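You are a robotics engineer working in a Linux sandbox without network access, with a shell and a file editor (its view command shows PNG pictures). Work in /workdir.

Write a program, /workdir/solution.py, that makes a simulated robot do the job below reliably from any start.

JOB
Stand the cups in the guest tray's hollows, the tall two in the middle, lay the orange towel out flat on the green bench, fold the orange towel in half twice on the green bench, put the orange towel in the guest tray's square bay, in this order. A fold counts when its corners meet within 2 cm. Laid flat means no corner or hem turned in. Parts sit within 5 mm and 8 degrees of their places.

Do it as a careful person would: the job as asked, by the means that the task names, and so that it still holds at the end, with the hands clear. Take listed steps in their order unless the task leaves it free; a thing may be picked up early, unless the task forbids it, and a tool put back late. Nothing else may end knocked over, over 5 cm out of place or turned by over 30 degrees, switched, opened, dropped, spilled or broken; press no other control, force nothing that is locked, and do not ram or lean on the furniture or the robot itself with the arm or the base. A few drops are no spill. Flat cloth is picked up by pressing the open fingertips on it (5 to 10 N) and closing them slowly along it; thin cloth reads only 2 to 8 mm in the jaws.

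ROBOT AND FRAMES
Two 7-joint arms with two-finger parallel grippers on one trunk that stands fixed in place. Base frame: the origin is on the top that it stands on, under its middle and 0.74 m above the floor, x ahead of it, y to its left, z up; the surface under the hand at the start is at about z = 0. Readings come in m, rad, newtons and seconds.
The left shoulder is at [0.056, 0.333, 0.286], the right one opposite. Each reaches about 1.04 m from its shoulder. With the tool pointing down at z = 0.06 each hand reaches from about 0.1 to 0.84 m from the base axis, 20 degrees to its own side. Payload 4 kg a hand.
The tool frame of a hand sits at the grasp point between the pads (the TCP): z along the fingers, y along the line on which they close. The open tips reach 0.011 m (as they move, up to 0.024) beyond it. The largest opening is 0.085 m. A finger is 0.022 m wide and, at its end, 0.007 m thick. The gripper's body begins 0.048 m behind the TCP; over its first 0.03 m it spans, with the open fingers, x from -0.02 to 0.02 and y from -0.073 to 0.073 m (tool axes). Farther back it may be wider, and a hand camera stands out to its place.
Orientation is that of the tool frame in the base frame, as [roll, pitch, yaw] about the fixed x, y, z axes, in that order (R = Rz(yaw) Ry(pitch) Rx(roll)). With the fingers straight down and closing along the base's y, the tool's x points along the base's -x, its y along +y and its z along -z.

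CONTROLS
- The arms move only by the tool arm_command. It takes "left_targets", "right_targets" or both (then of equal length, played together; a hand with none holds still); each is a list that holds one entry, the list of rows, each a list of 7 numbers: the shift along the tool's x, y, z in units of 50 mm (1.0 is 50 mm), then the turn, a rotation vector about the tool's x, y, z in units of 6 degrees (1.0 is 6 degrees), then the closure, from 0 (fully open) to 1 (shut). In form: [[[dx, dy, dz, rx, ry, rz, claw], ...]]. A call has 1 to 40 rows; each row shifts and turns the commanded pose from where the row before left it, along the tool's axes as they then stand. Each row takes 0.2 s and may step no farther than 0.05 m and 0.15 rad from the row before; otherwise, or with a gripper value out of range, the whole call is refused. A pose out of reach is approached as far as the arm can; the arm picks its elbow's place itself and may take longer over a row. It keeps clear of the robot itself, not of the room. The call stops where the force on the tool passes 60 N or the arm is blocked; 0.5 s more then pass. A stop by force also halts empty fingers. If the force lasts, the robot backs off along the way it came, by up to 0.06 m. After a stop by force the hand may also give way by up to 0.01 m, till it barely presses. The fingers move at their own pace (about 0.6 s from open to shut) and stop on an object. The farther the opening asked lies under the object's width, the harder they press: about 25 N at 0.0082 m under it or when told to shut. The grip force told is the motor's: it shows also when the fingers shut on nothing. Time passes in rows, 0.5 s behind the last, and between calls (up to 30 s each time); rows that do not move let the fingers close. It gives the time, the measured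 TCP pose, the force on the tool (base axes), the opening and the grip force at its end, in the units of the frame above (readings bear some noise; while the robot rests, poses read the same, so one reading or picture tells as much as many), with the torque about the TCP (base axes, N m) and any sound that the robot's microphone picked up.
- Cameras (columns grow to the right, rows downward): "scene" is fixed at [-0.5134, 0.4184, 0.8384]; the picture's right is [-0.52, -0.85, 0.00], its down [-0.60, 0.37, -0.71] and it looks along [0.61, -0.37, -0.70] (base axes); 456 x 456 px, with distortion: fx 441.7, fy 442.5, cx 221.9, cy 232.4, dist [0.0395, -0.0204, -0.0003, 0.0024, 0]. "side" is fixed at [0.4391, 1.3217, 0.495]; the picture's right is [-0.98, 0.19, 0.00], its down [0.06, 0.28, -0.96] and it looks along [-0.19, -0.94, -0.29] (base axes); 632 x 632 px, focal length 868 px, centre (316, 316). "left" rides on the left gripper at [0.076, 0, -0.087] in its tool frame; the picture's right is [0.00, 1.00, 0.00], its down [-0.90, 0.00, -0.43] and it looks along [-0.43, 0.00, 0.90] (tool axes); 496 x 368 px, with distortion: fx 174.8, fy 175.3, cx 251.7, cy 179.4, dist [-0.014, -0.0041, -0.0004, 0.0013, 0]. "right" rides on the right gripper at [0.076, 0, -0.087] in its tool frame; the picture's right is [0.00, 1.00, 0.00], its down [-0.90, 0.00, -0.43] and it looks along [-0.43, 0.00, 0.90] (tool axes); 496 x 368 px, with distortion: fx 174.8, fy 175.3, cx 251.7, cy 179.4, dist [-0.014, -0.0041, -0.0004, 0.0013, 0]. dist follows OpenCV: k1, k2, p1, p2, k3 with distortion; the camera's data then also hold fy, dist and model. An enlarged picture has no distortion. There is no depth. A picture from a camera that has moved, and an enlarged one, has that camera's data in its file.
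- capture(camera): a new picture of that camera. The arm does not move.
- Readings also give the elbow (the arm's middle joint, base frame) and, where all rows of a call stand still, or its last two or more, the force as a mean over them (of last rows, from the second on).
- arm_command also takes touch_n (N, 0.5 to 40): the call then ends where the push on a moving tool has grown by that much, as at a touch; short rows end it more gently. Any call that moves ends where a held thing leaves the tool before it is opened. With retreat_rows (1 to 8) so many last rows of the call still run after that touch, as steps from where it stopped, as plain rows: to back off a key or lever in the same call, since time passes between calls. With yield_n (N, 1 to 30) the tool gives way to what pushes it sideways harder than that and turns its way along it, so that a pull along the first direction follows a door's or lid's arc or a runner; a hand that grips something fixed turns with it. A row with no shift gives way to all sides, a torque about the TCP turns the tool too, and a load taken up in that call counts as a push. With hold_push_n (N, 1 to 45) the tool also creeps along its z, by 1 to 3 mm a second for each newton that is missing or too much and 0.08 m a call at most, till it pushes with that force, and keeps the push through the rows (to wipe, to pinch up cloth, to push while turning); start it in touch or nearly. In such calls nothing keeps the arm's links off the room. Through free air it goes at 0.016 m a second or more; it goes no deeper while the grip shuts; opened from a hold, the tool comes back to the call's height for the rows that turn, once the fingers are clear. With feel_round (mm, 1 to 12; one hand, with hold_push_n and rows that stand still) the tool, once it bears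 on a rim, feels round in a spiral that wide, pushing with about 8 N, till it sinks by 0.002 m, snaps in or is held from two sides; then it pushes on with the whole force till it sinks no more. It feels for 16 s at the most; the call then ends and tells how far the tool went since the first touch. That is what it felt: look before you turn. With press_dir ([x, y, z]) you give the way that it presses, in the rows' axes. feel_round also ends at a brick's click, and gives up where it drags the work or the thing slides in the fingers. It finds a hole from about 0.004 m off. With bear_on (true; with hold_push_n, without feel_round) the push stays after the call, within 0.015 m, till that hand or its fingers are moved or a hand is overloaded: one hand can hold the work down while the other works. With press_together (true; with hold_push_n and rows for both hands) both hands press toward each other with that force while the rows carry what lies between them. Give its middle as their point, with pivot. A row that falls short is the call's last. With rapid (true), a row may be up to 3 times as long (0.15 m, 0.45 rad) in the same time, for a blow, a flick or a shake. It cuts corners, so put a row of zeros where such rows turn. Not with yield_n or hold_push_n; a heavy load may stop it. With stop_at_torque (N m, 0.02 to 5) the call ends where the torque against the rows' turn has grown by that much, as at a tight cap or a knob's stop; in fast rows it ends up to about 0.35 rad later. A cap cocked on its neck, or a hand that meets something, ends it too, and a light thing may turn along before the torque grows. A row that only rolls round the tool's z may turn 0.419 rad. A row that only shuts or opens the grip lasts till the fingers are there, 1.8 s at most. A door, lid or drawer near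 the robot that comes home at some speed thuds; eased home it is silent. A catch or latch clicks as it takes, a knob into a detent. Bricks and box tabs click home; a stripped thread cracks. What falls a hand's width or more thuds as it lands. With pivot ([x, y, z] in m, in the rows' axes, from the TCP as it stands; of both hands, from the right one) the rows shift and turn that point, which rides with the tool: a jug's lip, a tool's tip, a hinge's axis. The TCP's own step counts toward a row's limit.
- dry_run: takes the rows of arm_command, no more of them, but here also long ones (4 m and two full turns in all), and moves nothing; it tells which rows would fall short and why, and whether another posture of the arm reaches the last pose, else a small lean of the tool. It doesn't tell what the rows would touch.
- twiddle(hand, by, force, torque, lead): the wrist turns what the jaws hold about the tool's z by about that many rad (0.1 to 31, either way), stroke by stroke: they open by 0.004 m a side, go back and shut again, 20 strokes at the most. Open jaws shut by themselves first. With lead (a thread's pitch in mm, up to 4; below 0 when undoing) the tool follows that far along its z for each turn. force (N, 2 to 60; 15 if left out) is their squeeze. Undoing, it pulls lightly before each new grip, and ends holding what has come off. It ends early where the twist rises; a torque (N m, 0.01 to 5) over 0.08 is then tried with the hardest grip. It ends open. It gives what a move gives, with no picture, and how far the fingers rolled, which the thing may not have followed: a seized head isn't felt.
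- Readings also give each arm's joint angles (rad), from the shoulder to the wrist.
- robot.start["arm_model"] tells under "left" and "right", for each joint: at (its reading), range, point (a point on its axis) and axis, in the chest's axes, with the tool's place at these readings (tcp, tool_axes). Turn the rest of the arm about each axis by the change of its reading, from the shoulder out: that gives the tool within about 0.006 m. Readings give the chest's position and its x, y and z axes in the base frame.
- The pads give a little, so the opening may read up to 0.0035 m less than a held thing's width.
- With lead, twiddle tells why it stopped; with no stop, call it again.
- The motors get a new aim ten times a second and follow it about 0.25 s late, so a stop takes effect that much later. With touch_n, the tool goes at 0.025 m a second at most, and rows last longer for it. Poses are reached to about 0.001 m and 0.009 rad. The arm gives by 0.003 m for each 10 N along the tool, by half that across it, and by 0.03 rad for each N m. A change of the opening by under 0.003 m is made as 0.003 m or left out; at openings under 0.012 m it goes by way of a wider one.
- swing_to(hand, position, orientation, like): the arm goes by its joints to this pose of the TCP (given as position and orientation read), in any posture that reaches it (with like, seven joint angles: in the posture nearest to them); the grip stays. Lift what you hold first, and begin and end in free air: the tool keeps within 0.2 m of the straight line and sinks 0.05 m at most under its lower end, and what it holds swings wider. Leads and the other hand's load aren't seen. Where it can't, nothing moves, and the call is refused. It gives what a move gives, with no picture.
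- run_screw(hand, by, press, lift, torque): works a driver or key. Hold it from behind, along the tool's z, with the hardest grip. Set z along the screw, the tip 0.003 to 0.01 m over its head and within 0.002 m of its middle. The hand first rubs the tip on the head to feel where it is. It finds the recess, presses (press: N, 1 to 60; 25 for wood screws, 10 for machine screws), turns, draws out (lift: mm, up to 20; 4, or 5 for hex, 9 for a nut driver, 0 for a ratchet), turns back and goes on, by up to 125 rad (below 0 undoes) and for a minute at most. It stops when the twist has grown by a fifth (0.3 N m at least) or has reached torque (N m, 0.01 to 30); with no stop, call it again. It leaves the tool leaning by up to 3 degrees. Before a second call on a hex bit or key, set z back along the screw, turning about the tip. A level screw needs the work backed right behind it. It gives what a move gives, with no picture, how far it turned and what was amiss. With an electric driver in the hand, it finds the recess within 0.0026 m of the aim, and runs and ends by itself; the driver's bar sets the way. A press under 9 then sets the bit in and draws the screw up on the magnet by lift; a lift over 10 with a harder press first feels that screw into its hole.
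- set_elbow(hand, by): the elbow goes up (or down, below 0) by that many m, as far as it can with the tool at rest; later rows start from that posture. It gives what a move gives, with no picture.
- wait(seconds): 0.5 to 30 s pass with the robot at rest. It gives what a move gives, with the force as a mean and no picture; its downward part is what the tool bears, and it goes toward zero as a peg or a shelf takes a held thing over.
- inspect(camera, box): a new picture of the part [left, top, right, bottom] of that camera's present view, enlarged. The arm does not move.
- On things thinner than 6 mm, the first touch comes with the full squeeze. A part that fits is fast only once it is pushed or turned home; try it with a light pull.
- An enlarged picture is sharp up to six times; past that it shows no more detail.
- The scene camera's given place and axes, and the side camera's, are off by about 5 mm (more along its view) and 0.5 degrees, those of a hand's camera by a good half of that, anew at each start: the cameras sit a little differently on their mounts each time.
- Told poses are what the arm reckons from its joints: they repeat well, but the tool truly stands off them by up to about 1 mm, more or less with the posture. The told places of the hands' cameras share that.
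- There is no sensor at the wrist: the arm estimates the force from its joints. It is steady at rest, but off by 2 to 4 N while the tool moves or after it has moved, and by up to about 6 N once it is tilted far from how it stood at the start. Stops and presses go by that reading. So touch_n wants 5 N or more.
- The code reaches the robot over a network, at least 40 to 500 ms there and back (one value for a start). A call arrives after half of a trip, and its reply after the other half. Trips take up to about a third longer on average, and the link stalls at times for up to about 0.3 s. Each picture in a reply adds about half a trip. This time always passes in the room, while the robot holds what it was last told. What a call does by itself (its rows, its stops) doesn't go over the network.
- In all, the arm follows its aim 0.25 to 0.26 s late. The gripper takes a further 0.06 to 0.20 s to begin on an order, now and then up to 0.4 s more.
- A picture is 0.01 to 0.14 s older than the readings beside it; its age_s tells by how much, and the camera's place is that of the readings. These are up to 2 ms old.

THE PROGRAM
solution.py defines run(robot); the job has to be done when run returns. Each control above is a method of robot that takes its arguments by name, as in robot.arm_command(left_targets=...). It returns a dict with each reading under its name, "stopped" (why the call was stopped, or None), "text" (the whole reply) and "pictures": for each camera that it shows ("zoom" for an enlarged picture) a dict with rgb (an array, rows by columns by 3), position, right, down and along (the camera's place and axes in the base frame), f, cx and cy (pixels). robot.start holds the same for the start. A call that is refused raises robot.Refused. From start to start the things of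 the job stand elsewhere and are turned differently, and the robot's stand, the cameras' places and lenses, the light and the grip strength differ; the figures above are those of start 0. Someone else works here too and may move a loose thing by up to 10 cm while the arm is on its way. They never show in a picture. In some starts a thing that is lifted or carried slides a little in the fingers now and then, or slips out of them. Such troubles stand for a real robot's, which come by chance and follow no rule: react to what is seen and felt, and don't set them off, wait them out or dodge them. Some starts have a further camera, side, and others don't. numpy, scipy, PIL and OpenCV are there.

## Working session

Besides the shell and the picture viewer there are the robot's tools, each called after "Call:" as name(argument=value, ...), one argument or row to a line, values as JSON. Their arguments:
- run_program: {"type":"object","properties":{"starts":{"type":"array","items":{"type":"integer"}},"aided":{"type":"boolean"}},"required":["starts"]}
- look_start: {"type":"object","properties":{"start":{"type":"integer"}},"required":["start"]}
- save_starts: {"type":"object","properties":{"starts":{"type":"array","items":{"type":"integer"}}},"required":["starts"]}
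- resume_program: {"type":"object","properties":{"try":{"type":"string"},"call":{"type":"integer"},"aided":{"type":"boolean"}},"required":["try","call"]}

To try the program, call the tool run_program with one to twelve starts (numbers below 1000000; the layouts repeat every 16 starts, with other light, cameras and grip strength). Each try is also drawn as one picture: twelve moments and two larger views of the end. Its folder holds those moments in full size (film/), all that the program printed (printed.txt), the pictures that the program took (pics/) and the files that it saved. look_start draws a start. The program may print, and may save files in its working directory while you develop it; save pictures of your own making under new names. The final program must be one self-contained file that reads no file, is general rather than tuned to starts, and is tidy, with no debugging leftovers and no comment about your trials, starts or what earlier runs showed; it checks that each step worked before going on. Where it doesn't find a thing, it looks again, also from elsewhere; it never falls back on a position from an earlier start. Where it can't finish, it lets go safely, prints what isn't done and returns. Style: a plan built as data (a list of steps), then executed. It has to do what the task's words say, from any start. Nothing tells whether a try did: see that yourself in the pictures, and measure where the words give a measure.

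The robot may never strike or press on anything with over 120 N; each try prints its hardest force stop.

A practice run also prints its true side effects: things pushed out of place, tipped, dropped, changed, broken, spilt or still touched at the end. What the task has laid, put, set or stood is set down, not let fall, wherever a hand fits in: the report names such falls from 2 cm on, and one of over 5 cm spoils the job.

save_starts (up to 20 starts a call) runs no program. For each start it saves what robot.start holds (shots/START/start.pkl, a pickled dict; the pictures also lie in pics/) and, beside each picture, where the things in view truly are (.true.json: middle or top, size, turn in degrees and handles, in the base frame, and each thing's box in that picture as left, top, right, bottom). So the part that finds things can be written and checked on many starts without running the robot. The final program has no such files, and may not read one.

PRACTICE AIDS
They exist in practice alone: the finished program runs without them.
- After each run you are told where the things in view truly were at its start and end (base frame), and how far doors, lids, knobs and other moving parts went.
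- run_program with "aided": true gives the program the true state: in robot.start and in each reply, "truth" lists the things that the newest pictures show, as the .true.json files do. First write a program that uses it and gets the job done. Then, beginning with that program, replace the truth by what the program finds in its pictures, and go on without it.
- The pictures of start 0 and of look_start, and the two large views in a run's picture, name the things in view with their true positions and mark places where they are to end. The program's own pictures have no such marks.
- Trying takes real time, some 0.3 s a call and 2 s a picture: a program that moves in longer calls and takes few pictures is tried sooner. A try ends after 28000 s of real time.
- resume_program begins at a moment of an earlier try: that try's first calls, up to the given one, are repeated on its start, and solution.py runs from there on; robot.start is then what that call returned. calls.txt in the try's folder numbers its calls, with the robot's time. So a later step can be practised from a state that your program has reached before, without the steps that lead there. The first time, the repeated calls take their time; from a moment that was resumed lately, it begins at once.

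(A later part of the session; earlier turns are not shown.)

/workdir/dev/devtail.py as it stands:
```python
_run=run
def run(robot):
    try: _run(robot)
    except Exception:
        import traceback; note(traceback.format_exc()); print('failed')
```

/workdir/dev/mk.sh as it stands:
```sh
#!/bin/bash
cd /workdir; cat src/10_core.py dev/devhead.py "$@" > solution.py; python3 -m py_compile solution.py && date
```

```bash
cd /workdir && ls && cat dev/mk3.sh && wc -l src/*.py solution.py && cat src/10_core.py
```

```text
__pycache__
dev
pics
runs
shots
solution.py
src
start0
tmp
#!/bin/bash
cd /workdir; dev/mk.sh src/[2-6]*.py "$@" dev/devtail.py; python3 -m pyflakes solution.py 2>/dev/null
   473 src/10_core.py
   169 src/20_tray.py
    82 src/22_cups.py
   107 src/24_cupmove.py
   119 src/26_cupdo.py
   145 src/30_outline.py
    58 src/40_cloth.py
   210 src/45_spread.py
   110 src/50_fold.py
    95 src/60_plan.py
  1615 solution.py
  3183 total
"""Sets out a guest tray: cups into its hollows, the towel laid flat, folded twice and put in its bay."""
from dataclasses import dataclass, replace
from functools import cached_property, lru_cache
from itertools import permutations, product
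from typing import Callable

import cv2
import numpy as np
from scipy import ndimage
from scipy.optimize import least_squares
from scipy.spatial.transform import Rotation

HANDS = ("left", "right")
SIDE = {"left": 1.0, "right": -1.0}
OTHER = {"left": "right", "right": "left"}

# The robot (m, rad).
MAX_OPENING = 0.085
UPPER_ARM, FOREARM, WRIST_TO_TCP = 0.42, 0.314, 0.31
WRIST_RANGE = (0.272, 0.715)         # distance from shoulder to wrist at which an arm moves freely
TURN_RANGE = (0.15, 6.1)             # heading from the arm's own bearing, toward its own side
LEAST_BEND = 0.15                    # of the wrist; straighter, it may flip over
ELBOW_SWING = 0.45                   # twist of the forearm from which on the elbow counts as swung out
FAR_LIMIT = 0.64                     # beyond this x the hands keep as little of themselves as they can
LEANS = np.radians([0, 3, -3, 6, -6, 9, -9, 12, -12, 15, -15, 18, -18])
FINGERS_DOWN = np.diag([-1.0, 1.0, -1.0])
FINGER = np.array([(0.006, 0.003, back, 0.005) for back in (0.005, 0.015, 0.025, 0.035)]  # from the tip: x, out, back, radius
                  + [(0.005, 0.013, 0.044, 0.01), (0.005, 0.025, 0.052, 0.01), (0.013, 0.01, 0.057, 0.008)])
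CAMERA_PLACE = np.array([0.076, 0.0, -0.087])
CAMERA_AXES = np.array([[0.0, 1.0, 0.0], [-0.9026, 0.0, -0.4305], [-0.4305, 0.0, 0.9026]]).T


class Trouble(Exception):
    """A move or a step that did not work out."""


def unit(v):
    return np.asarray(v, float) / np.linalg.norm(v)


def dist(a, b):
    return float(np.linalg.norm(np.asarray(a) - np.asarray(b)))


def bearing(v):
    return float(np.arctan2(v[1], v[0]))


def toward(angle):
    return np.array([np.cos(angle), np.sin(angle)])


def leftward(v):
    return np.array([-v[1], v[0]])


def wrap(angle, period=2 * np.pi):
    return (angle + period / 2) % period - period / 2


def at_height(xy, z):
    xy = np.asarray(xy, float)
    return np.concatenate([xy, np.full(xy.shape[:-1] + (1,), z)], axis=-1)


def tip_reach(opening):
    """How far the fingertips stand beyond the TCP at this opening."""
    return 0.0238 - 0.0128 * (opening / MAX_OPENING) ** 3


def elbow_offset(wrist):
    """Where the raised elbow is, for a wrist at this offset from the shoulder."""
    reach = np.linalg.norm(wrist)
    along = (UPPER_ARM ** 2 - FOREARM ** 2 + reach ** 2) / (2 * reach)
    return along * wrist / reach + np.sqrt(max(UPPER_ARM ** 2 - along ** 2, 0)) * unit([0, 0, 1] - wrist * wrist[2] / reach ** 2)


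# ---------------------------------------------------------------- moving

@dataclass(frozen=True)
class Pose:
    """A hand with its fingers down, by the place of its fingertips. The camera looks at them toward `heading` and
    the jaws close across it; `lean` carries the wrist toward the heading and `roll` to the right of it."""
    xy: np.ndarray
    z: float
    heading: float = 0.0
    opening: float = MAX_OPENING
    lean: float = 0.0
    roll: float = 0.0

    @cached_property
    def axes(self):
        heading, lean, roll = (cv2.Rodrigues(turn)[0] for turn in np.diag(np.float64([self.roll, self.lean, self.heading]))[::-1])
        return heading @ lean @ roll @ FINGERS_DOWN

    @cached_property
    def position(self):
        """Where the TCP is."""
        return at_height(self.xy, self.z) - tip_reach(self.opening) * self.axes[:, 2]

    def but(self, **changes):
        return replace(self, **changes)

    def shifted(self, by=(0.0, 0.0), up=0.0):
        return replace(self, xy=self.xy + np.asarray(by), z=self.z + up)

    def drawn_back(self, z):
        """This pose, drawn back along the fingers till their tips are at height z."""
        return self.shifted(self.axes[:2, 2] * (z - self.z) / self.axes[2, 2], z - self.z)

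    def turned(self, halves):
        """The same grip, with the hand turned by so many half turns."""
        sign = -1 if halves % 2 else 1
        return replace(self, heading=self.heading + halves * np.pi, lean=sign * self.lean, roll=sign * self.roll)

    @cached_property
    def balls(self):
        """Balls (x, y, z, radius) that fill the hand behind its fingers, the camera and the wrist."""
        knuckle = 0.026 + 0.28 * self.opening
        balls = np.array([[0, knuckle, -0.065, 0.025], [0, -knuckle, -0.065, 0.025], [*CAMERA_PLACE, 0.03],
                          [0.05, 0.02, -0.145, 0.03], [0.05, -0.02, -0.145, 0.03], [-0.038, 0, -0.115, 0.022],
                          [0, 0, -0.11, 0.045],
                          [0, 0, -0.17, 0.048], [0, 0, -0.24, 0.052], [0, 0, -WRIST_TO_TCP, 0.06]])
        balls[:, :3] = self.position + balls[:, :3] @ self.axes.T
        return balls

    @cached_property
    def finger_balls(self):
        """Balls that fill the fingers."""
        balls = np.vstack([(FINGER + [0, self.opening / 2, 0, 0]) * [i, j, -1, 1] for i, j in product((1, -1), repeat=2)])
        balls[:, :3] = at_height(self.xy, self.z) + balls[:, :3] @ self.axes.T
        return balls

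    def blend(self, other, f):
        return Pose(**{name: (1 - f) * getattr(self, name) + f * getattr(other, name) for name in self.__dataclass_fields__})


class Rig:
    """The robot's arms, and the left hand's camera."""

    def __init__(self, robot):
        self.robot = robot
        self.state = dict(robot.start)
        chest = np.array(self.state["chest position"])
        self.shoulder = {h: np.array([0.06, 0.33 * SIDE[h], 0.0]) + chest for h in HANDS}
        self.lens = robot.start["pictures"].get("left")
        self.mount = np.zeros(6)
        self.aim, self.pose = {}, {}
        for h in HANDS:
            self._take_reading(h, min(self.width(h), MAX_OPENING))

    def measured(self, hand):
        return (np.array(self.state[hand + "_position"], float),
                Rotation.from_euler("xyz", self.state[hand + "_orientation"]).as_matrix())

    def width(self, hand):
        return self.state[hand + "_width"]

    def force(self, hand):
        return np.array(self.state[hand + "_force"], float)

    def read_pose(self, hand):
        return self._pose_at(hand, self.pose[hand].opening)

    def _pose_at(self, hand, opening):
        position, axes = self.measured(hand)
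        heading, lean, roll = Rotation.from_matrix(axes @ FINGERS_DOWN).as_euler("ZYX")
        tips = position + tip_reach(opening) * axes[:, 2]
        wound = bearing(position - self.shoulder[hand]) + SIDE[hand] * (np.pi - self.state[hand + "_joint angles"][6])
        return Pose(tips[:2], tips[2], wound + wrap(heading - wound), opening, lean, roll)

    def _take_reading(self, hand, opening):
        self.aim[hand], self.pose[hand] = self.measured(hand), self._pose_at(hand, opening)

    def wrist_offset(self, hand, pose):
        return pose.position - WRIST_TO_TCP * pose.axes[:, 2] - self.shoulder[hand]

    def wrist_turn(self, hand, pose):
        return SIDE[hand] * (pose.heading - bearing(self.wrist_offset(hand, pose)))

    def wrist_bend(self, hand, pose):
        """How far the fingers point inward from the line of the forearm."""
        out = self.wrist_offset(hand, pose)
        forearm, level = out - elbow_offset(out), unit([out[0], out[1], 0])
        return np.arctan2(forearm @ level, -forearm[2]) - np.arctan2(pose.axes[:, 2] @ level, -pose.axes[2, 2])

    def reaches(self, hand, pose):
        return (WRIST_RANGE[0] - 1e-6 <= np.linalg.norm(self.wrist_offset(hand, pose)) <= WRIST_RANGE[1] + 1e-6
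                and TURN_RANGE[0] <= self.wrist_turn(hand, pose) <= TURN_RANGE[1] and self.wrist_bend(hand, pose) > LEAST_BEND)

    def leaned(self, hand, pose):
        """This pose with the least lean at which the arm reaches it, or None."""
        tries = (pose.but(lean=pose.lean + lean) for lean in LEANS)
        return next((p for p in tries if self.reaches(hand, p)), None)

    def arm_balls(self, hand, pose):
        """Balls that fill the hand and the forearm."""
        out = self.wrist_offset(hand, pose)
        forearm = self.shoulder[hand] + np.linspace(out, elbow_offset(out), 7)[1:]
        return np.vstack([pose.balls, at_height(forearm, 0.052)])

    def gap(self, ways):
        """The least room between the two arms as they go through their poses together."""
        pairs = ((self.arm_balls("left", p), self.arm_balls("right", q)) for p, q in zip(ways["left"], ways["right"]))
        return min((np.linalg.norm(a[:, None, :3] - b[:, :3], axis=-1) - a[:, 3:] - b[:, 3]).min() for a, b in pairs)

    def fits(self, hand, way):
        """Each way to turn these poses by half turns and lean them so that the arm reaches them all, with its cost."""
        for halves in range(-3, 4):
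            poses = [p.turned(halves) for p in way]
            if all(-0.5 < self.wrist_turn(hand, p) < 7 for p in poses):
                poses = [self.leaned(hand, p) for p in poses]
                if all(poses):
                    far_side = max((p.balls[:, 0] + p.balls[:, 3]).max() for p in poses) - FAR_LIMIT
                    yield (max(abs(p.lean) for p in poses) + 20 * max(far_side, 0)
                           + 0.02 * abs(poses[0].heading - self.pose[hand].heading)), poses

    def fit(self, hand, way):
        """The easiest of these, or None."""
        return min(self.fits(hand, way), key=lambda fit: fit[0], default=(None, None))[1]

    def easiest_pair(self, choices, join=lambda ways: ways):
        """Of each hand's (cost, poses), the cheapest two that keep the arms apart, or None.
        `join` adapts the two ways to each other."""
        pairs = sorted(product(choices["left"], choices["right"]), key=lambda pair: pair[0][0] + pair[1][0])
        for room in (0.02, 0.006):
            for left, right in pairs[:40 if room > 0.01 else 300]:
                ways = join({"left": left[1], "right": right[1]})
                if self.gap(ways) > room:
                    return ways
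        return None

    def fit_all(self, ways):
        """These ways of one or both hands, fitted to the arms."""
        if len(ways) == 2:
            fitted = self.easiest_pair({h: list(self.fits(h, way)) for h, way in ways.items()})
        else:
            fitted = {h: self.fit(h, way) for h, way in ways.items()}
        if not (fitted and all(fitted.values())):
            raise Trouble("the hands do not get there")
        return fitted

    def _poses(self, ways, step):
        poses = {h: [self.pose[h]] for h in ways}
        for goals in zip(*ways.values()):
            legs = [(poses[h][-1], goal) for h, goal in zip(ways, goals)]
            count = max(max(dist(a.position, b.position) / step,
                            dist((a.heading, a.lean, a.roll), (b.heading, b.lean, b.roll)) / 0.125) for a, b in legs)
            count = max(1, int(np.ceil(count - 1e-6)))
            for h, (a, b) in zip(ways, legs):
                poses[h] += [a.blend(b, (i + 1) / count) for i in range(count)]
        return {h: p[1:] for h, p in poses.items()}

    def _rows(self, hand, poses):
        position, axes = self.aim[hand]
        rows = []
        for pose in poses:
            shift = axes.T @ (pose.position - position) / 0.05
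            turn = Rotation.from_matrix(axes.T @ pose.axes).as_rotvec() / np.radians(6)
            claw = np.clip(1 - pose.opening / MAX_OPENING, 0, 1)
            rows.append([float(v) for v in (*shift, *turn, claw)])
            position, axes = pose.position, pose.axes
        return [rows]

    def call(self, control, **arguments):
        try:
            reply = getattr(self.robot, control)(**arguments)
        except self.robot.Refused as refusal:
            raise Trouble(f"{control} was refused ({refusal})")
        self.state.update(reply)
        note_reply(self, control, reply)  # DEV
        return reply

    def move(self, ways, step=0.04, pressing=False, **options):
        """Take each hand through its list of poses, together. Returns True where a touch or a lost
        load ended the move early; raises Trouble where an arm was blocked or fell short."""
        poses = self._poses(ways, step)
        for first in range(0, len(next(iter(poses.values()))), 40):
            part = {h: p[first:first + 40] for h, p in poses.items()}
            reply = self.call("arm_command", **{h + "_targets": self._rows(h, p) for h, p in part.items()}, **options)
            astray = max(dist(self.measured(h)[0], p[-1].position) for h, p in part.items()) > 0.012
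            for h, p in part.items():
                if reply["stopped"] or astray:
                    self._take_reading(h, p[-1].opening)
                else:
                    self._arrive(h, p[-1], 0.0 if pressing else 0.5)
            if reply["stopped"] and "blocked" not in reply["stopped"]:
                return True
            if reply["stopped"] or astray:
                raise Trouble("an arm did not get to its pose")
        return False

    def _arrive(self, hand, goal, share):
        """Keep track of the pose that the robot aims at, which the next rows start from."""
        position, axes = self.measured(hand)
        lag = Rotation.from_matrix(goal.axes.T @ axes).as_rotvec()
        self.aim[hand] = (goal.position + share * (position - goal.position),
                          goal.axes @ Rotation.from_rotvec(share * lag).as_matrix())
        self.pose[hand] = goal

    def go(self, hand, *poses, **options):
        return self.move({hand: list(poses)}, **options)

    def within_reach(self, hand, pose):
        """This pose, shifted toward the shoulder or away from it as far as the arm needs."""
        out = self.wrist_offset(hand, pose)
        limits = np.sqrt(np.maximum(np.square(WRIST_RANGE) - out[2] ** 2, 0))
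        return pose.shifted(unit(out[:2]) * np.clip(np.hypot(*out[:2]), *limits) - out[:2])

    def upright(self, hand, pose):
        """This pose without its lean, under the same place of the wrist."""
        return pose.but(xy=(self.shoulder[hand] + self.wrist_offset(hand, pose))[:2], lean=0.0, roll=0.0)

    def round_shoulder(self, hand, start, end, f, wider=0.0):
        """The pose at share f of the way from start to end, with the wrist on a curve round the shoulder."""
        a, b = (self.wrist_offset(hand, p)[:2] for p in (start, end))
        out = (1 - f) * np.hypot(*a) + f * np.hypot(*b) + wider * np.sin(np.pi * f)
        pose = start.blend(end, f)
        wrist = out * toward((1 - f) * bearing(a) + f * bearing(b))
        return self.within_reach(hand, pose.shifted(wrist - self.wrist_offset(hand, pose)[:2]))

    def travel(self, goals, height=0.11):
        """Take the hands to these poses, upright and over everything on the bench."""
        ways = {}
        for h, goal in goals.items():
            start, end = (p.but(z=max(p.z, height)) for p in (self.pose[h], goal))
            way = [self.round_shoulder(h, start, end, f) for f in np.linspace(0, 1, 6)]
            if abs(end.heading - start.heading) > 1:
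                way[1:-1] = [self.within_reach(h, self.upright(h, p)) for p in way[1:-1]]
            ways[h] = way + [goal]
        self.move(ways, step=0.042)
        for h in goals:
            self.raise_elbow(h)

    def raise_elbow(self, hand):
        """Bring the elbow back over the arm if it has swung out."""
        if abs(self.state[hand + "_joint angles"][4]) > ELBOW_SWING:
            self.call("set_elbow", hand=hand, by=0.3)
            self._take_reading(hand, self.pose[hand].opening)

    def parked(self, hand, heading):
        return Pose(np.array([0.38, 0.48 * SIDE[hand]]), 0.22, SIDE[hand] * np.clip(SIDE[hand] * heading, 0.7, 6.3))

    def park(self, hand):
        goal = self.parked(hand, self.pose[hand].heading)
        if dist(self.pose[hand].position, goal.position) > 0.01:
            self.travel({hand: goal})

    def approach(self, goals):
        """Travel so that the hands do their turning while they are well apart."""
        self.park("right")
        if "right" not in goals:
            return self.travel(goals)
        left = goals.get("left", self.parked("left", self.pose["left"].heading))
        self.travel({"left": left, "right": self.parked("right", goals["right"].heading)})
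        self.travel({"right": goals["right"]})

    def unwind(self, hand):
        """Bring the arm to the posture that all moves reckon with: shoulder forward, elbow up."""
        angles = self.state[hand + "_joint angles"]
        if angles[1] < -0.3 or angles[5] < 0 or max(abs(angles[2]), abs(angles[4])) > 2.2:
            angle = np.clip(bearing(self.wrist_offset(hand, self.pose[hand])), -0.6, 0.6)
            ready = Pose(self.shoulder[hand][:2] + 0.38 * toward(angle), 0.3, angle + SIDE[hand] * 1.0)
            self.call("swing_to", hand=hand, position=ready.position.tolist(), like=[-angle, 0.4, 0, 1.5, 0, 1.3, np.pi - 1.0],
                      orientation=Rotation.from_matrix(ready.axes).as_euler("xyz").tolist())
            self._take_reading(hand, self.pose[hand].opening)

    def look_from(self, xy, z, turn=None):
        """Hold the left hand open over this place, or as near as it gets. `turn` is its heading from the arm's bearing."""
        if turn is None:
            turn = np.clip(self.wrist_turn("left", self.pose["left"]), 0.3, 5.9)
        self.park("right")
        self.unwind("left")
        self.travel({"left": self.within_reach("left", Pose(np.asarray(xy), z, bearing(xy - self.shoulder["left"][:2]) + turn))})

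    def picture(self):
        return Picture(self.call("capture", camera="left")["pictures"]["left"], self.mount)

    def close_up(self, points):
        """An enlarged picture that holds these points."""
        self.lens = self.lens or self.picture().data
        position, axes = self.measured("left")
        seen = (points - position - axes @ CAMERA_PLACE) @ axes @ CAMERA_AXES
        pixels = [self.lens["cx"], self.lens["cy"]] + self.lens["f"] * seen[:, :2] / np.maximum(seen[:, 2:], 0.02)
        size = np.array(self.lens["rgb"].shape[1::-1])
        low = np.clip(pixels.min(0), 0, size - 40)
        high = np.clip(pixels.max(0), low + 40, size)
        return Picture(self.call("inspect", camera="left", box=[int(v) for v in (*low, *high)])["pictures"]["zoom"], self.mount)


# ---------------------------------------------------------------- pictures

class Picture:
    """A picture with its camera. `mount` corrects the camera's told place (m) and axes (rad)."""

    def __init__(self, data, mount=None):
        self.data = data
        self.rgb = np.asarray(data["rgb"], np.float32)
        self.axes = np.stack([data["right"], data["down"], data["along"]], axis=1).astype(float)
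        self.position = np.array(data["position"], float)
        if mount is not None:
            self.position = self.position + self.axes @ mount[:3]
            self.axes = self.axes @ Rotation.from_rotvec(mount[3:]).as_matrix()
        self.focal = np.array([data["f"], data.get("fy", data["f"])])
        self.centre = np.array([data["cx"], data["cy"]])

    def project(self, points):
        seen = (points - self.position) @ self.axes
        depth = np.maximum(seen[..., 2], 1e-3)
        x, y = np.clip(seen[..., 0] / depth, -2, 2), np.clip(seen[..., 1] / depth, -2, 2)
        if self.data.get("dist") is not None:
            k1, k2, p1, p2, k3 = self.data["dist"]
            r2 = x * x + y * y
            k = 1 + r2 * (k1 + r2 * (k2 + r2 * k3))
            x, y = (x * k + 2 * p1 * x * y + p2 * (r2 + 2 * x * x), y * k + p1 * (r2 + 2 * y * y) + 2 * p2 * x * y)
        return self.centre + self.focal * np.stack([x, y], axis=-1)

    def on_plane(self, pixels, z):
        """Where pixels of an enlarged picture lie at height z."""
        rays = at_height((pixels - self.centre) / self.focal, 1.0) @ self.axes.T
        return (self.position + rays * ((z - self.position[2]) / rays[..., 2])[..., None])[..., :2]

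    def sample(self, points):
        """The colours at a grid of points, and which of these are in the picture."""
        pixels = self.project(points).astype(np.float32)
        inside = np.all((pixels >= 1) & (pixels <= np.array(self.rgb.shape[1::-1]) - 2), axis=-1)
        colours = cv2.remap(self.rgb, pixels[..., 0], pixels[..., 1], cv2.INTER_LINEAR, borderMode=cv2.BORDER_REPLICATE)
        return colours, inside


def redness(rgb):
    return np.log((rgb[..., 0] + 3) / (rgb[..., 1] + 3))


def yellowness(rgb):
    return np.log((rgb[..., 1] + 3) / (rgb[..., 2] + 3))


class TopView:
    """A picture laid out on the plane at height z: rows run along x, columns along y."""

    def __init__(self, picture, centre, half, z, cell=0.001):
        self.picture, self.cell = picture, cell
        self.origin = np.asarray(centre, float) - half
        counts = np.round(2 * np.broadcast_to(half, 2) / cell).astype(int) + 1
        self.grid = self.origin + cell * np.stack(np.indices(counts), axis=-1)
        self.rgb, self.seen = picture.sample(at_height(self.grid, z))
        smooth = cv2.GaussianBlur(self.rgb, (0, 0), 0.8)
        red, yellow = redness(smooth), yellowness(smooth)
        green = self.seen & (red < 0.08) & (red > -0.25) & (yellow - red > 0.13)
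        self.bench = np.median(smooth[green], axis=0) if green.sum() > 200 else np.array([130.0, 140.0, 118.0])
        self.red = red - redness(self.bench)
        self.yellow = yellow - yellowness(self.bench)

    def place(self, cells):
        return self.origin + self.cell * np.asarray(cells, float)

    def value(self, field, xy):
        cells = (np.asarray(xy) - self.origin) / self.cell
        return ndimage.map_coordinates(np.asarray(field, np.float32), np.moveaxis(cells, -1, 0), order=1)


def square(centre, half, z):
    return at_height(centre + half * np.array([[1, 1], [1, -1], [-1, -1], [-1, 1]]), z)


def disc(radius):
    return cv2.getStructuringElement(cv2.MORPH_ELLIPSE, (2 * radius + 1, 2 * radius + 1))


def opened(mask, radius):
    return cv2.morphologyEx(mask.astype(np.uint8), cv2.MORPH_OPEN, disc(radius)) > 0
```

```bash
cd /workdir && cat src/20_tray.py src/22_cups.py
```

```text
# ---------------------------------------------------------------- seeing the tray

TRAY_HALF = np.array([0.132, 0.122])
TRAY_SIDES = np.array([[1.0, 0], [0, 1], [-1, 0], [0, -1]])
TRAY_TOP, HOLLOW_FLOOR, BAY_FLOOR = 0.018, 0.01, 0.006
BAY, BAY_HALF = np.array([0.032, 0.0]), np.array([0.09, 0.11])
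HOLLOWS = ((-0.094, -0.027, 0.0175), (-0.094, 0.027, 0.0175), (-0.094, -0.088, 0.0225), (-0.094, 0.088, 0.0225))  # x, y, radius


@dataclass(frozen=True)
class Tray:
    """The tray, by its middle and the direction from its hollows to its bay."""
    centre: np.ndarray
    yaw: float

    @property
    def axes(self):
        return np.array([toward(self.yaw), leftward(toward(self.yaw))])

    @property
    def bay(self):
        return self.place(BAY)

    def place(self, local):
        return self.centre + np.asarray(local) @ self.axes

    def local(self, xy):
        return (xy - self.centre) @ self.axes.T

    def covers(self, xy, margin):
        return np.all(np.abs(self.local(xy)) < TRAY_HALF + margin, axis=-1)

    def in_bay(self, xy, margin):
        return np.all(np.abs(self.local(xy) - BAY) < BAY_HALF + margin, axis=-1)

    def floor(self, xy):
        """The height at which a cup would stand at this place."""
        if min(dist(self.local(xy), hollow[:2]) for hollow in HOLLOWS) < 0.006:
            return HOLLOW_FLOOR
        return BAY_FLOOR if self.in_bay(xy, -0.01) else TRAY_TOP if self.covers(xy, 0.0) else 0.0


def spot_tray(picture, centre):
    """The wooden rectangle of the tray's size on the green bench, roughly; or None."""
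    view = TopView(picture, centre, 0.48, TRAY_TOP, 0.004)
    wood = view.seen & (view.red > 0.2) & (view.red < 0.46) & (view.yellow > 0.1)
    offsets, best = view.cell * (np.stack(np.indices((101, 101)), axis=-1) - 50), (0.55, None)
    for yaw in np.radians(range(0, 180, 3)):
        covers = Tray(np.zeros(2), yaw).covers
        rim, round_it = covers(offsets, 0) & ~covers(offsets, -0.016), covers(offsets, 0.02) & ~covers(offsets, 0.004)
        score = cv2.filter2D(np.float32(wood), -1, np.float32(rim / rim.sum() - round_it / round_it.sum()), borderType=cv2.BORDER_CONSTANT)
        if score.max() > best[0]:
            best = score.max(), Tray(view.grid.reshape(-1, 2)[score.argmax()], yaw)
    return best[1]


def tray_border(picture, tray, search):
    """Where wood meets bench near the tray's sides in an enlarged picture, as rows of column, row, height and side."""
    rows, out = [], np.arange(-search - 0.004, search + 0.004, 0.0004)
    for side, (outward, half) in enumerate(zip(TRAY_SIDES, np.tile(TRAY_HALF, 2))):
        z = 0.0 if tray.local(picture.position[:2]) @ outward > half else TRAY_TOP
        along = np.linspace(-0.108, 0.108, 37)[:, None, None] * leftward(outward)
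        points = at_height(tray.place(along + (half + out)[:, None] * outward), z)
        rgb, seen = picture.sample(points)
        red, yellow = (ndimage.gaussian_filter1d(tint(rgb), 2) for tint in (redness, yellowness))
        fall = np.maximum(-np.gradient(red + yellow, axis=1), 1e-6)
        likely = (red[:, :-18] - red[:, 18:] > 0.24) & (yellow[:, :-18] - yellow[:, 18:] > 0.1) & seen[:, :-18] & seen[:, 18:]
        for i in np.flatnonzero(likely.sum(axis=1) > 4):
            k = 9 + np.argmax(fall[i, 9:-9] * likely[i])
            point = np.average(points[i, k - 6:k + 7], axis=0, weights=fall[i, k - 6:k + 7] ** 2)
            rows.append((*picture.project(point), z, side))
    return np.reshape(rows, (-1, 4))


def border_errors(picture, tray, border):
    sides = border[:, 3].astype(int)
    local = tray.local(picture.on_plane(border[:, :2], border[:, 2]))
    return np.sum(local * TRAY_SIDES[sides], axis=1) - TRAY_HALF[sides % 2]


def fit_tray(shots, tray, mount, calibrate=False):
    """The tray, and with `calibrate` also the camera's mount, that best fit its border in these enlarged pictures.
    The tray is None where the pictures do not show it there."""
    leeway = np.array([0.01, 0.01, 0.1, 0.0005] + [0.003 * calibrate] * 3 + [0.005 * calibrate] * 3)

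    def changed(steps):
        by = steps * leeway
        return Tray(tray.centre + by[:2], tray.yaw + by[2]), by[3], mount + by[4:]

    def errors(steps):
        moved, swell, mounted = changed(steps)
        return np.concatenate([border_errors(Picture(shot, mounted), moved, border) - swell for shot, border in zip(shots, borders)])

    steps = np.zeros(10)
    for search in (0.014, 0.005, 0.003):
        moved, _, mounted = changed(steps)
        borders = [tray_border(Picture(shot, mounted), moved, search) for shot in shots]
        across = np.bincount(np.vstack(borders)[:, 3].astype(int) % 2, minlength=2)
        if across.min() < 10:
            return None, mount
        steps = least_squares(lambda s: np.append(np.arcsinh(errors(s) / 0.0006) / 2, s), steps).x
    good = all(len(border) > 20 for border in borders) and np.mean(np.abs(errors(steps)) < 0.0012) > 0.85
    note('FIT', np.std(errors(steps)), steps[3] * leeway[3], [len(b) for b in borders], good)  # DEV
    return changed(steps)[::2] if good else (None, mount)


def hollows_show(picture, tray):
    """How clearly the rims of the hollows show at their places."""
    ring = toward(np.linspace(0, 2 * np.pi, 40, endpoint=False)).T
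    rims = [np.vstack([[x, y] + (radius + out) * ring for x, y, radius in HOLLOWS]) for out in (0.003, -0.003)]
    outside, inside = np.log(picture.sample(at_height(tray.place(rims), TRAY_TOP))[0][..., 0] + 3)
    return np.mean(np.clip(np.abs(outside - inside), 0, 0.15))


def find_tray(picture, rough, mount):
    """The tray in an enlarged picture, from its rough place; or None."""
    fits = [fit_tray([picture.data], Tray(rough.centre, rough.yaw + turn), mount)[0] for turn in (0, np.pi / 2)]
    trays = [Tray(tray.centre, wrap(tray.yaw + turn)) for tray in fits if tray for turn in (0, np.pi)]
    return max(trays, key=lambda tray: hollows_show(picture, tray), default=None)


TRAY_VANTAGES = ((0.42, 0.25), (0.42, -0.05), (0.4, 0.5), (0.45, -0.3), (0.28, 0.15))
CALIBRATION_VIEWS = (((0.0, 0.0), 0.3, 4.7), ((-0.05, -0.09), 0.22, 3.1), ((0.0, 0.0), 0.14, 1.6),
                     ((-0.09, 0.05), 0.24, 1.6), ((0.0, 0.0), 0.22, 0.3))  # place on the tray, height, turn


def tray_picture(rig, tray):
    return rig.close_up(square(tray.centre, 0.17, 0.0))


def search_tray(rig, vantages):
    for spot in vantages:
        rig.look_from(spot, 0.3)
        rough = spot_tray(rig.picture(), spot)
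        if rough:
            rig.look_from(rough.centre, 0.28)
            tray = find_tray(tray_picture(rig, rough), rough, rig.mount)
            if tray:
                return tray
    raise Trouble("the tray is nowhere to be seen")


def measure_tray(job):
    """Find the tray and view it from all round, which also tells how the hand's camera sits on its mount."""
    rig, last, job.tray = job.rig, job.tray, None
    tray = search_tray(rig, ((last.centre,) if last else ()) + TRAY_VANTAGES)
    shots = []
    for place, z, turn in CALIBRATION_VIEWS[::1 if rig.wrist_turn("left", rig.pose["left"]) > 2.5 else -1]:
        rig.look_from(tray.place(place), z, turn)
        shots.append(tray_picture(rig, tray).data)
    job.tray, mount = fit_tray(shots, tray, np.zeros(6), calibrate=True)
    if job.tray is None:
        raise Trouble("the views of the tray do not agree")
    rig.mount = mount
    note('TRAY', job.tray.centre, np.degrees(job.tray.yaw), 1000 * mount); things(rig, 'tray')  # DEV


def look_at_tray(job, place, z, turn=None):
    """An enlarged picture from over this place on the tray, which is measured anew if it has been moved."""
    for _ in range(3):
        if job.tray:
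            job.rig.look_from(job.tray.place(place), z, turn)
            picture = tray_picture(job.rig, job.tray)
            now = fit_tray([picture.data], job.tray, job.rig.mount)[0]
            if now and dist(now.centre, job.tray.centre) + 0.1 * abs(now.yaw - job.tray.yaw) < 0.003:
                return picture
        measure_tray(job)
    raise Trouble("the tray is not seen twice at one place")

# ---------------------------------------------------------------- seeing the cups

@dataclass(frozen=True)
class Kind:
    name: str
    radius: float
    height: float
    lip: float                       # height of the bright line of its rim
    hold: float                      # height over the cup's foot of the lowest point of the fingers that hold it


TALL, LOW = Kind("tall", 0.018, 0.05, 0.0494, 0.018), Kind("low", 0.024, 0.028, 0.026, 0.012)


@dataclass(frozen=True, eq=False)
class Cup:
    """An upright cup, by the middle of its foot."""
    kind: Kind
    xy: np.ndarray
    z: float = 0.0

    @property
    def top(self):
        return self.z + self.kind.height

    @property
    def balls(self):
        """Small balls round its outside."""
        ring = self.xy + self.kind.radius * toward(np.linspace(0, 2 * np.pi, 16, endpoint=False)).T
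        return at_height(np.vstack([at_height(ring, self.z), at_height(ring, self.top)]), 0.0)

    def grip(self, heading, lean, opening):
        """The pose whose pads, closing, meet the cup's sides near the rim."""
        z = self.z + self.kind.hold + 0.011 * abs(np.sin(lean))
        contact = min(self.top - 0.001, z + 0.02)
        return Pose(self.xy - (contact - z) * np.tan(lean) * toward(heading), z, heading, opening, lean)


def seats(tray):
    """The cups as they are to stand in the tray."""
    return [Cup(TALL if radius < 0.02 else LOW, tray.place([x, y]), HOLLOW_FLOOR) for x, y, radius in HOLLOWS]


def rim_scores(view, radius):
    """For each cell of a top view, how well a white cup's rim of this radius fits round it (1 at best)."""
    rgb = cv2.GaussianBlur(view.rgb, (0, 0), 0.0005 / view.cell)
    light = np.log(rgb.sum(axis=-1) + 10)
    white = np.clip((view.red - view.yellow) / 0.2, 0, 1) * (view.red < 0.24) * (rgb.mean(axis=-1) > 0.3 * view.bench.mean())
    white = np.float32(white * view.seen)

    def beside(field, offset):
        move = np.float32([[1, 0, offset[1] / view.cell], [0, 1, offset[0] / view.cell]])
        return cv2.warpAffine(field, move, field.shape[::-1], flags=cv2.INTER_LINEAR | cv2.WARP_INVERSE_MAP)

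    ways, score = toward(np.linspace(0, 2 * np.pi, 24, endpoint=False)).T, 0.0
    for way in ways:
        rim, inside, outside = (radius - 0.0014) * way, (radius - 0.0055) * way, (radius + 0.0022) * way
        rim_light, rim_white = beside(light, rim), beside(white, rim)
        ridge = np.tanh((rim_light - beside(light, inside)) / 0.15)
        edge = np.tanh((rim_light - beside(light, outside)) / 0.25 + rim_white - beside(white, outside))
        score += rim_white * (ridge * beside(white, inside) + edge) / 2
    return score / len(ways)


def see_cups(picture, centre, half, z=0.0, kinds=(TALL, LOW), least=0.55):
    """The cups that stand at height z in this part of a picture, each with its score, the clearest first."""
    found = []
    for kind in kinds:
        view = TopView(picture, centre, half + 0.03, z + kind.lip)
        score = rim_scores(view, kind.radius)
        for cell in np.argwhere((score > least) & (score == ndimage.maximum_filter(score, 31))):
            near = np.maximum(score[cell[0] - 3:cell[0] + 4, cell[1] - 3:cell[1] + 4] - 0.7 * score[tuple(cell)], 0)
            if near.shape == (7, 7):
                found.append((float(score[tuple(cell)]), Cup(kind, view.place(cell - 3 + ndimage.center_of_mass(near)), z)))
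    return clearest(found)


def clearest(found):
    """Of scored sightings that overlap, the best."""
    found = sorted(found, key=lambda pair: -pair[0])
    return [(score, cup) for k, (score, cup) in enumerate(found) if all(dist(cup.xy, other.xy) > 0.034 for _, other in found[:k])]
```

```bash
cd /workdir && cat src/24_cupmove.py src/26_cupdo.py
```

```text
# ---------------------------------------------------------------- planning the cups' ways

# Upright cylinders (x, y, radius, top): the left arm's foot, and the trunk's foot, bracket and pole.
ROBOT_POSTS = [(0.06, 0.33, 0.052, 0.36), (0.0, 0.0, 0.05, 0.11), (0.056, 0.011, 0.02, 0.11), (0.056, -0.011, 0.02, 0.11),
               (-0.02, 0.0, 0.035, 1.0)]
CUP_LEANS = np.radians([0, 8, -8, 16, -16, 23, -23, 30, 35, 40, 45])
CUP_HEADINGS = np.radians(range(-135, 480, 10))
CARRY_HEIGHTS = (0.011, 0.029, 0.047, 0.069)
HOVER = 0.085                        # height of the fingertips that clears every cup


class Surroundings:
    """What the left hand has to keep clear of among the cups."""

    def __init__(self, tray, cups):
        self.tray = tray
        self.posts = np.array(ROBOT_POSTS + [(*cup.xy, cup.kind.radius, cup.top) for cup in cups])

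    def gaps(self, balls):
        """The room between these balls and each post, and lastly the tray."""
        beside = np.hypot(balls[:, :1] - self.posts[:, 0], balls[:, 1:2] - self.posts[:, 1]) - self.posts[:, 2]
        beside = np.column_stack([beside, (np.abs(self.tray.local(balls[:, :2])) - TRAY_HALF).max(axis=1)])
        above = balls[:, 2:3] - np.append(self.posts[:, 3], TRAY_TOP)
        return (np.hypot(np.maximum(beside, 0), np.maximum(above, 0)) - balls[:, 3:]).min(axis=0)

    def crowding(self, balls):
        """A cost for the lack of room round these balls; infinite where they touch something."""
        gaps = self.gaps(balls)
        return np.inf if gaps.min() < 0.002 else float(np.sum(np.maximum(1 - gaps / 0.018, 0) ** 2))


@lru_cache(200)
def grips_in_reach(rig, cup, lean, play):
    """The grips with this lean that the left hand can come to, each with the balls that it sweeps on its way in."""
    grips = []
    for heading in CUP_HEADINGS:
        grip = cup.grip(heading, lean, 2 * cup.kind.radius + play)
        if rig.reaches("left", grip) and rig.reaches("left", grip.drawn_back(HOVER)):
            way = [grip.drawn_back(z) for z in np.linspace(grip.z, HOVER, 4)]
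            grips.append((grip, np.vstack([part for p in way for part in (p.balls, p.finger_balls)])))
    return grips


def free_grips(rig, cup, around, lean, play):
    """Those of them that touch nothing, as (cost, pose). Reaching behind the robot costs extra."""
    grips = [(around.crowding(swept) + 3 * max(-swept[:, 0].min(), 0), grip)
             for grip, swept in grips_in_reach(rig, cup, lean, play)]
    return [grip for grip in grips if grip[0] < np.inf]


def carrying_way(rig, cup, take, put, around, wider):
    """A way for the hand from one grip to the other that keeps the cup low, as (cost, poses), or None."""
    ends = [p.but(z=take.z - cup.z, opening=2 * cup.kind.radius) for p in (take, put)]
    count = 8 + int(40 * dist(take.xy, put.xy) + 8 * abs(put.heading - take.heading))
    way = [ends[0]] + [rig.round_shoulder("left", *ends, f / count, wider) for f in range(1, count)] + [ends[1]]
    heights = []
    for pose in way:
        held = Cup(cup.kind, pose.xy + dist(cup.xy, take.xy) * np.sign(take.lean) * toward(pose.heading))
        balls = np.vstack([pose.balls, pose.finger_balls, held.balls])
        heights.append(next((z for z in CARRY_HEIGHTS if around.gaps(balls + [0, 0, z, 0]).min() > 0.007), None))
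        if heights[-1] is None or rig.wrist_bend("left", pose) < LEAST_BEND:
            return None
    heights = ndimage.maximum_filter1d(heights, 3)
    return 12 * (heights.max() + heights.mean()) + 2 * abs(wider), [p.shifted(up=z) for p, z in zip(way, heights)]


@dataclass
class CupMove:
    cost: float
    cup: Cup
    goal: Cup
    take: Pose = None
    way: list = None
    put: Pose = None


def plan_cup(rig, cup, goal, around):
    """The easiest move of a cup to its goal, with the left hand at one lean all the way, which keeps it upright."""
    pairs, best = [], CupMove(100.0, cup, goal)
    for lean in CUP_LEANS:
        takes, puts = free_grips(rig, cup, around, lean, 0.02), free_grips(rig, goal, around, lean, 0.012)
        pairs += sorted(((a + b + 0.4 * abs(lean) + 0.1 * abs(put.heading - take.heading), take, put)
                         for (a, take), (b, put) in product(takes, puts)), key=lambda pair: pair[0])[:8:4]
    for (cost, take, put), wider in product(sorted(pairs, key=lambda pair: pair[0]), (0, -0.04, 0.04, -0.08)):
        if cost + 0.5 + 2 * abs(wider) < best.cost:
            carry = carrying_way(rig, cup, take, put, around, wider)
            if carry and cost + carry[0] < best.cost:
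                best = CupMove(cost + carry[0], cup, goal, take, carry[1], put)
    return best


def plan_cups(rig, tray, loose, seated):
    """The moves that take the loose cups to the free hollows of their kinds, in the easiest order."""
    def by_kind_and_bearing(cups):
        return sorted(cups, key=lambda cup: (cup.kind.name, bearing(cup.xy - rig.shoulder["left"][:2])))

    goals = by_kind_and_bearing(seat for seat in seats(tray) if all(dist(seat.xy, cup.xy) > 0.01 for cup in seated))
    pairs = list(zip(by_kind_and_bearing(loose), goals))

    @lru_cache(None)
    def move(index, before):
        others = [pair[i in before] for i, pair in enumerate(pairs) if i != index]
        return plan_cup(rig, *pairs[index], Surroundings(tray, seated + others))

    plans = ([move(index, frozenset(order[:k])) for k, index in enumerate(order)] for order in permutations(range(len(pairs))))
    return min(plans, key=lambda plan: sum(move.cost * (1.01 - 0.001 * k) for k, move in enumerate(plan)))

# ---------------------------------------------------------------- standing the cups in the tray

CUP_VANTAGES = ((-1.3, 0.22, 1.57), (-0.4, 0.22, 1.57), (0.5, 0.22, 1.57), (1.2, 0.22, 1.57), (0.0, 0.3, 3.1),
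                (-0.9, 0.3, 3.1), (-1.2, 0.45, 3.1), (-0.8, 0.5, 1.57), (-1.3, 0.22, 4.7))  # bearing, distance, turn
SQUEEZE = 0.009                      # how far under a cup's width the jaws aim
FEELING = [np.zeros(2)] + [0.0022 * toward(angle) for angle in np.radians([0, 180, 60, 240, 120, 300])]


def sightings(picture, tray, centre, half):
    """The scored cups in this part of a picture, on the bench or on the tray."""
    found = [pair for pair in see_cups(picture, centre, half) if not tray.covers(pair[1].xy, 0.02)]
    for _, cup in see_cups(picture, tray.centre, 0.17, HOLLOW_FLOOR):
        if tray.covers(cup.xy, 0.02):
            found += see_cups(picture, cup.xy, 0.015, tray.floor(cup.xy), [cup.kind])[:1]
    return found


def sits_in(cup, seat):
    return cup.kind is seat.kind and dist(cup.xy, seat.xy) < 0.004


def look_at_cups(job):
    """Look till two cups of each kind are seen, and sort them into those in their hollows and the loose ones."""
    rig = job.rig
    picture = look_at_tray(job, (-0.07, 0.0), 0.2)
    found = sightings(picture, job.tray, job.tray.centre, 0.2)
    job.seated = [seat for seat in seats(job.tray) if any(sits_in(cup, seat) for _, cup in found)]
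    keep(rig, 'row', picture)  # DEV
    if len(job.seated) == len(HOLLOWS):
        turn = rig.wrist_turn("left", rig.pose["left"])
        picture = look_at_tray(job, (-0.07, 0.0), 0.18, turn + (2.5 if turn < np.pi else -2.5))
        found = sightings(picture, job.tray, job.tray.centre, 0.2)
        job.seated = [seat for seat in seats(job.tray) if any(sits_in(cup, seat) for _, cup in found)]
        keep(rig, 'row', picture)  # DEV
    for angle, out, turn in CUP_VANTAGES:
        cups = [cup for _, cup in clearest(found) if all(dist(cup.xy, seat.xy) > 0.02 for seat in job.seated)]
        missing = {kind: 2 - sum(seat.kind is kind for seat in job.seated) for kind in (TALL, LOW)}
        job.loose = [cup for kind, count in missing.items() for cup in [c for c in cups if c.kind is kind][:count]]
        if len(job.seated + job.loose) == len(HOLLOWS):
            note('SEEN', len(job.seated), [(round(s, 2), c.kind.name[0], np.round(c.xy, 4).tolist(), c.z) for s, c in clearest(found)]); things(rig, 'seen')  # DEV
            return
        spot = rig.shoulder["left"][:2] + out * toward(angle)
        rig.look_from(spot, 0.22, turn)
        picture = rig.close_up(square(spot, 0.2, 0.0))
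        found += sightings(picture, job.tray, spot, 0.3)
        keep(rig, 'survey', picture)  # DEV
    raise Trouble("not all four cups are seen standing")


def open_and_leave(rig, opening):
    apart = rig.pose["left"].but(opening=opening)
    rig.go("left", apart, apart, apart, apart.drawn_back(HOVER))


def take_cup(rig, move):
    """Grip the cup, after a last look from just over it. Gives how far off the planned place the grip is."""
    cup, width = move.cup, 2 * move.cup.kind.radius
    rig.travel({"left": move.take.drawn_back(HOVER)})
    picture = rig.close_up(square(cup.xy, 0.055, cup.top))
    keep(rig, 'hover', picture)  # DEV
    seen = see_cups(picture, cup.xy, 0.006, cup.z, [cup.kind])
    if not seen:
        raise Trouble("the cup is no longer at its place")
    grip = move.take.shifted(seen[0][1].xy - cup.xy)
    rig.go("left", grip.drawn_back(cup.top + 0.012))
    if rig.go("left", grip, touch_n=7):
        rig.go("left", grip.drawn_back(HOVER))
        raise Trouble("the fingers touched something on their way round the cup")
    rig.go("left", *[grip.but(opening=width + more) for more in (0.006, 0.0, -SQUEEZE, -SQUEEZE, -SQUEEZE)])
    note('WIDTH', rig.width('left'), grip.xy - move.take.xy); things(rig, 'shut')  # DEV
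    check_hold(rig, move)


def check_hold(rig, move):
    if abs(rig.width("left") - 2 * move.cup.kind.radius + 0.001) > 0.004:
        open_and_leave(rig, move.take.opening)
        raise Trouble("the cup is not in the fingers")


def carry_cup(rig, move, way):
    opening = rig.pose["left"].opening
    rig.go("left", *[p.but(opening=opening) for p in way], step=0.02)
    note('WIDTH', rig.width('left')); things(rig, 'over')  # DEV
    check_hold(rig, move)


def lower_cup(rig, put):
    """Lower the held cup till it bears on something; gives how far over the pose `put` that is."""
    put = put.but(opening=rig.pose["left"].opening)
    rig.go("left", put.but(z=max(rig.pose["left"].z, put.z + 0.012)), step=0.01)
    rig.go("left", put.shifted(up=-0.003), step=0.002, touch_n=6)
    note('PUT', rig.read_pose("left").z - put.z); things(rig, 'down')  # DEV
    return rig.read_pose("left").z - put.z


def feel_into_hollow(rig, move):
    """Lower the cup at the hollow's place, and round it if it bears on the rim; tells whether it went in."""
    for offset in FEELING:
        if lower_cup(rig, move.put.shifted(offset)) < 0.004:
            return True
        rig.go("left", rig.pose["left"].shifted(up=0.004))
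        check_hold(rig, move)
    return False


def seat_a_cup(job):
    """Take the cup that is best taken next to its hollow. If it does not go in, it is stood back where it was."""
    rig = job.rig
    move = plan_cups(rig, job.tray, job.loose, job.seated)[0]
    if move.take is None:
        raise Trouble("the hand has no room to take a cup")
    note('MOVE', move.cup.kind.name, move.cup.xy, move.goal.xy, np.degrees([move.take.lean, move.take.heading, move.put.heading]), move.cost)  # DEV
    take_cup(rig, move)
    carry_cup(rig, move, [rig.pose["left"].but(z=move.way[0].z)] + move.way)
    if not feel_into_hollow(rig, move):
        carry_cup(rig, move, [p.shifted(up=0.008) for p in move.way[::-1]])
        lower_cup(rig, move.take)
    open_and_leave(rig, move.put.opening)
```

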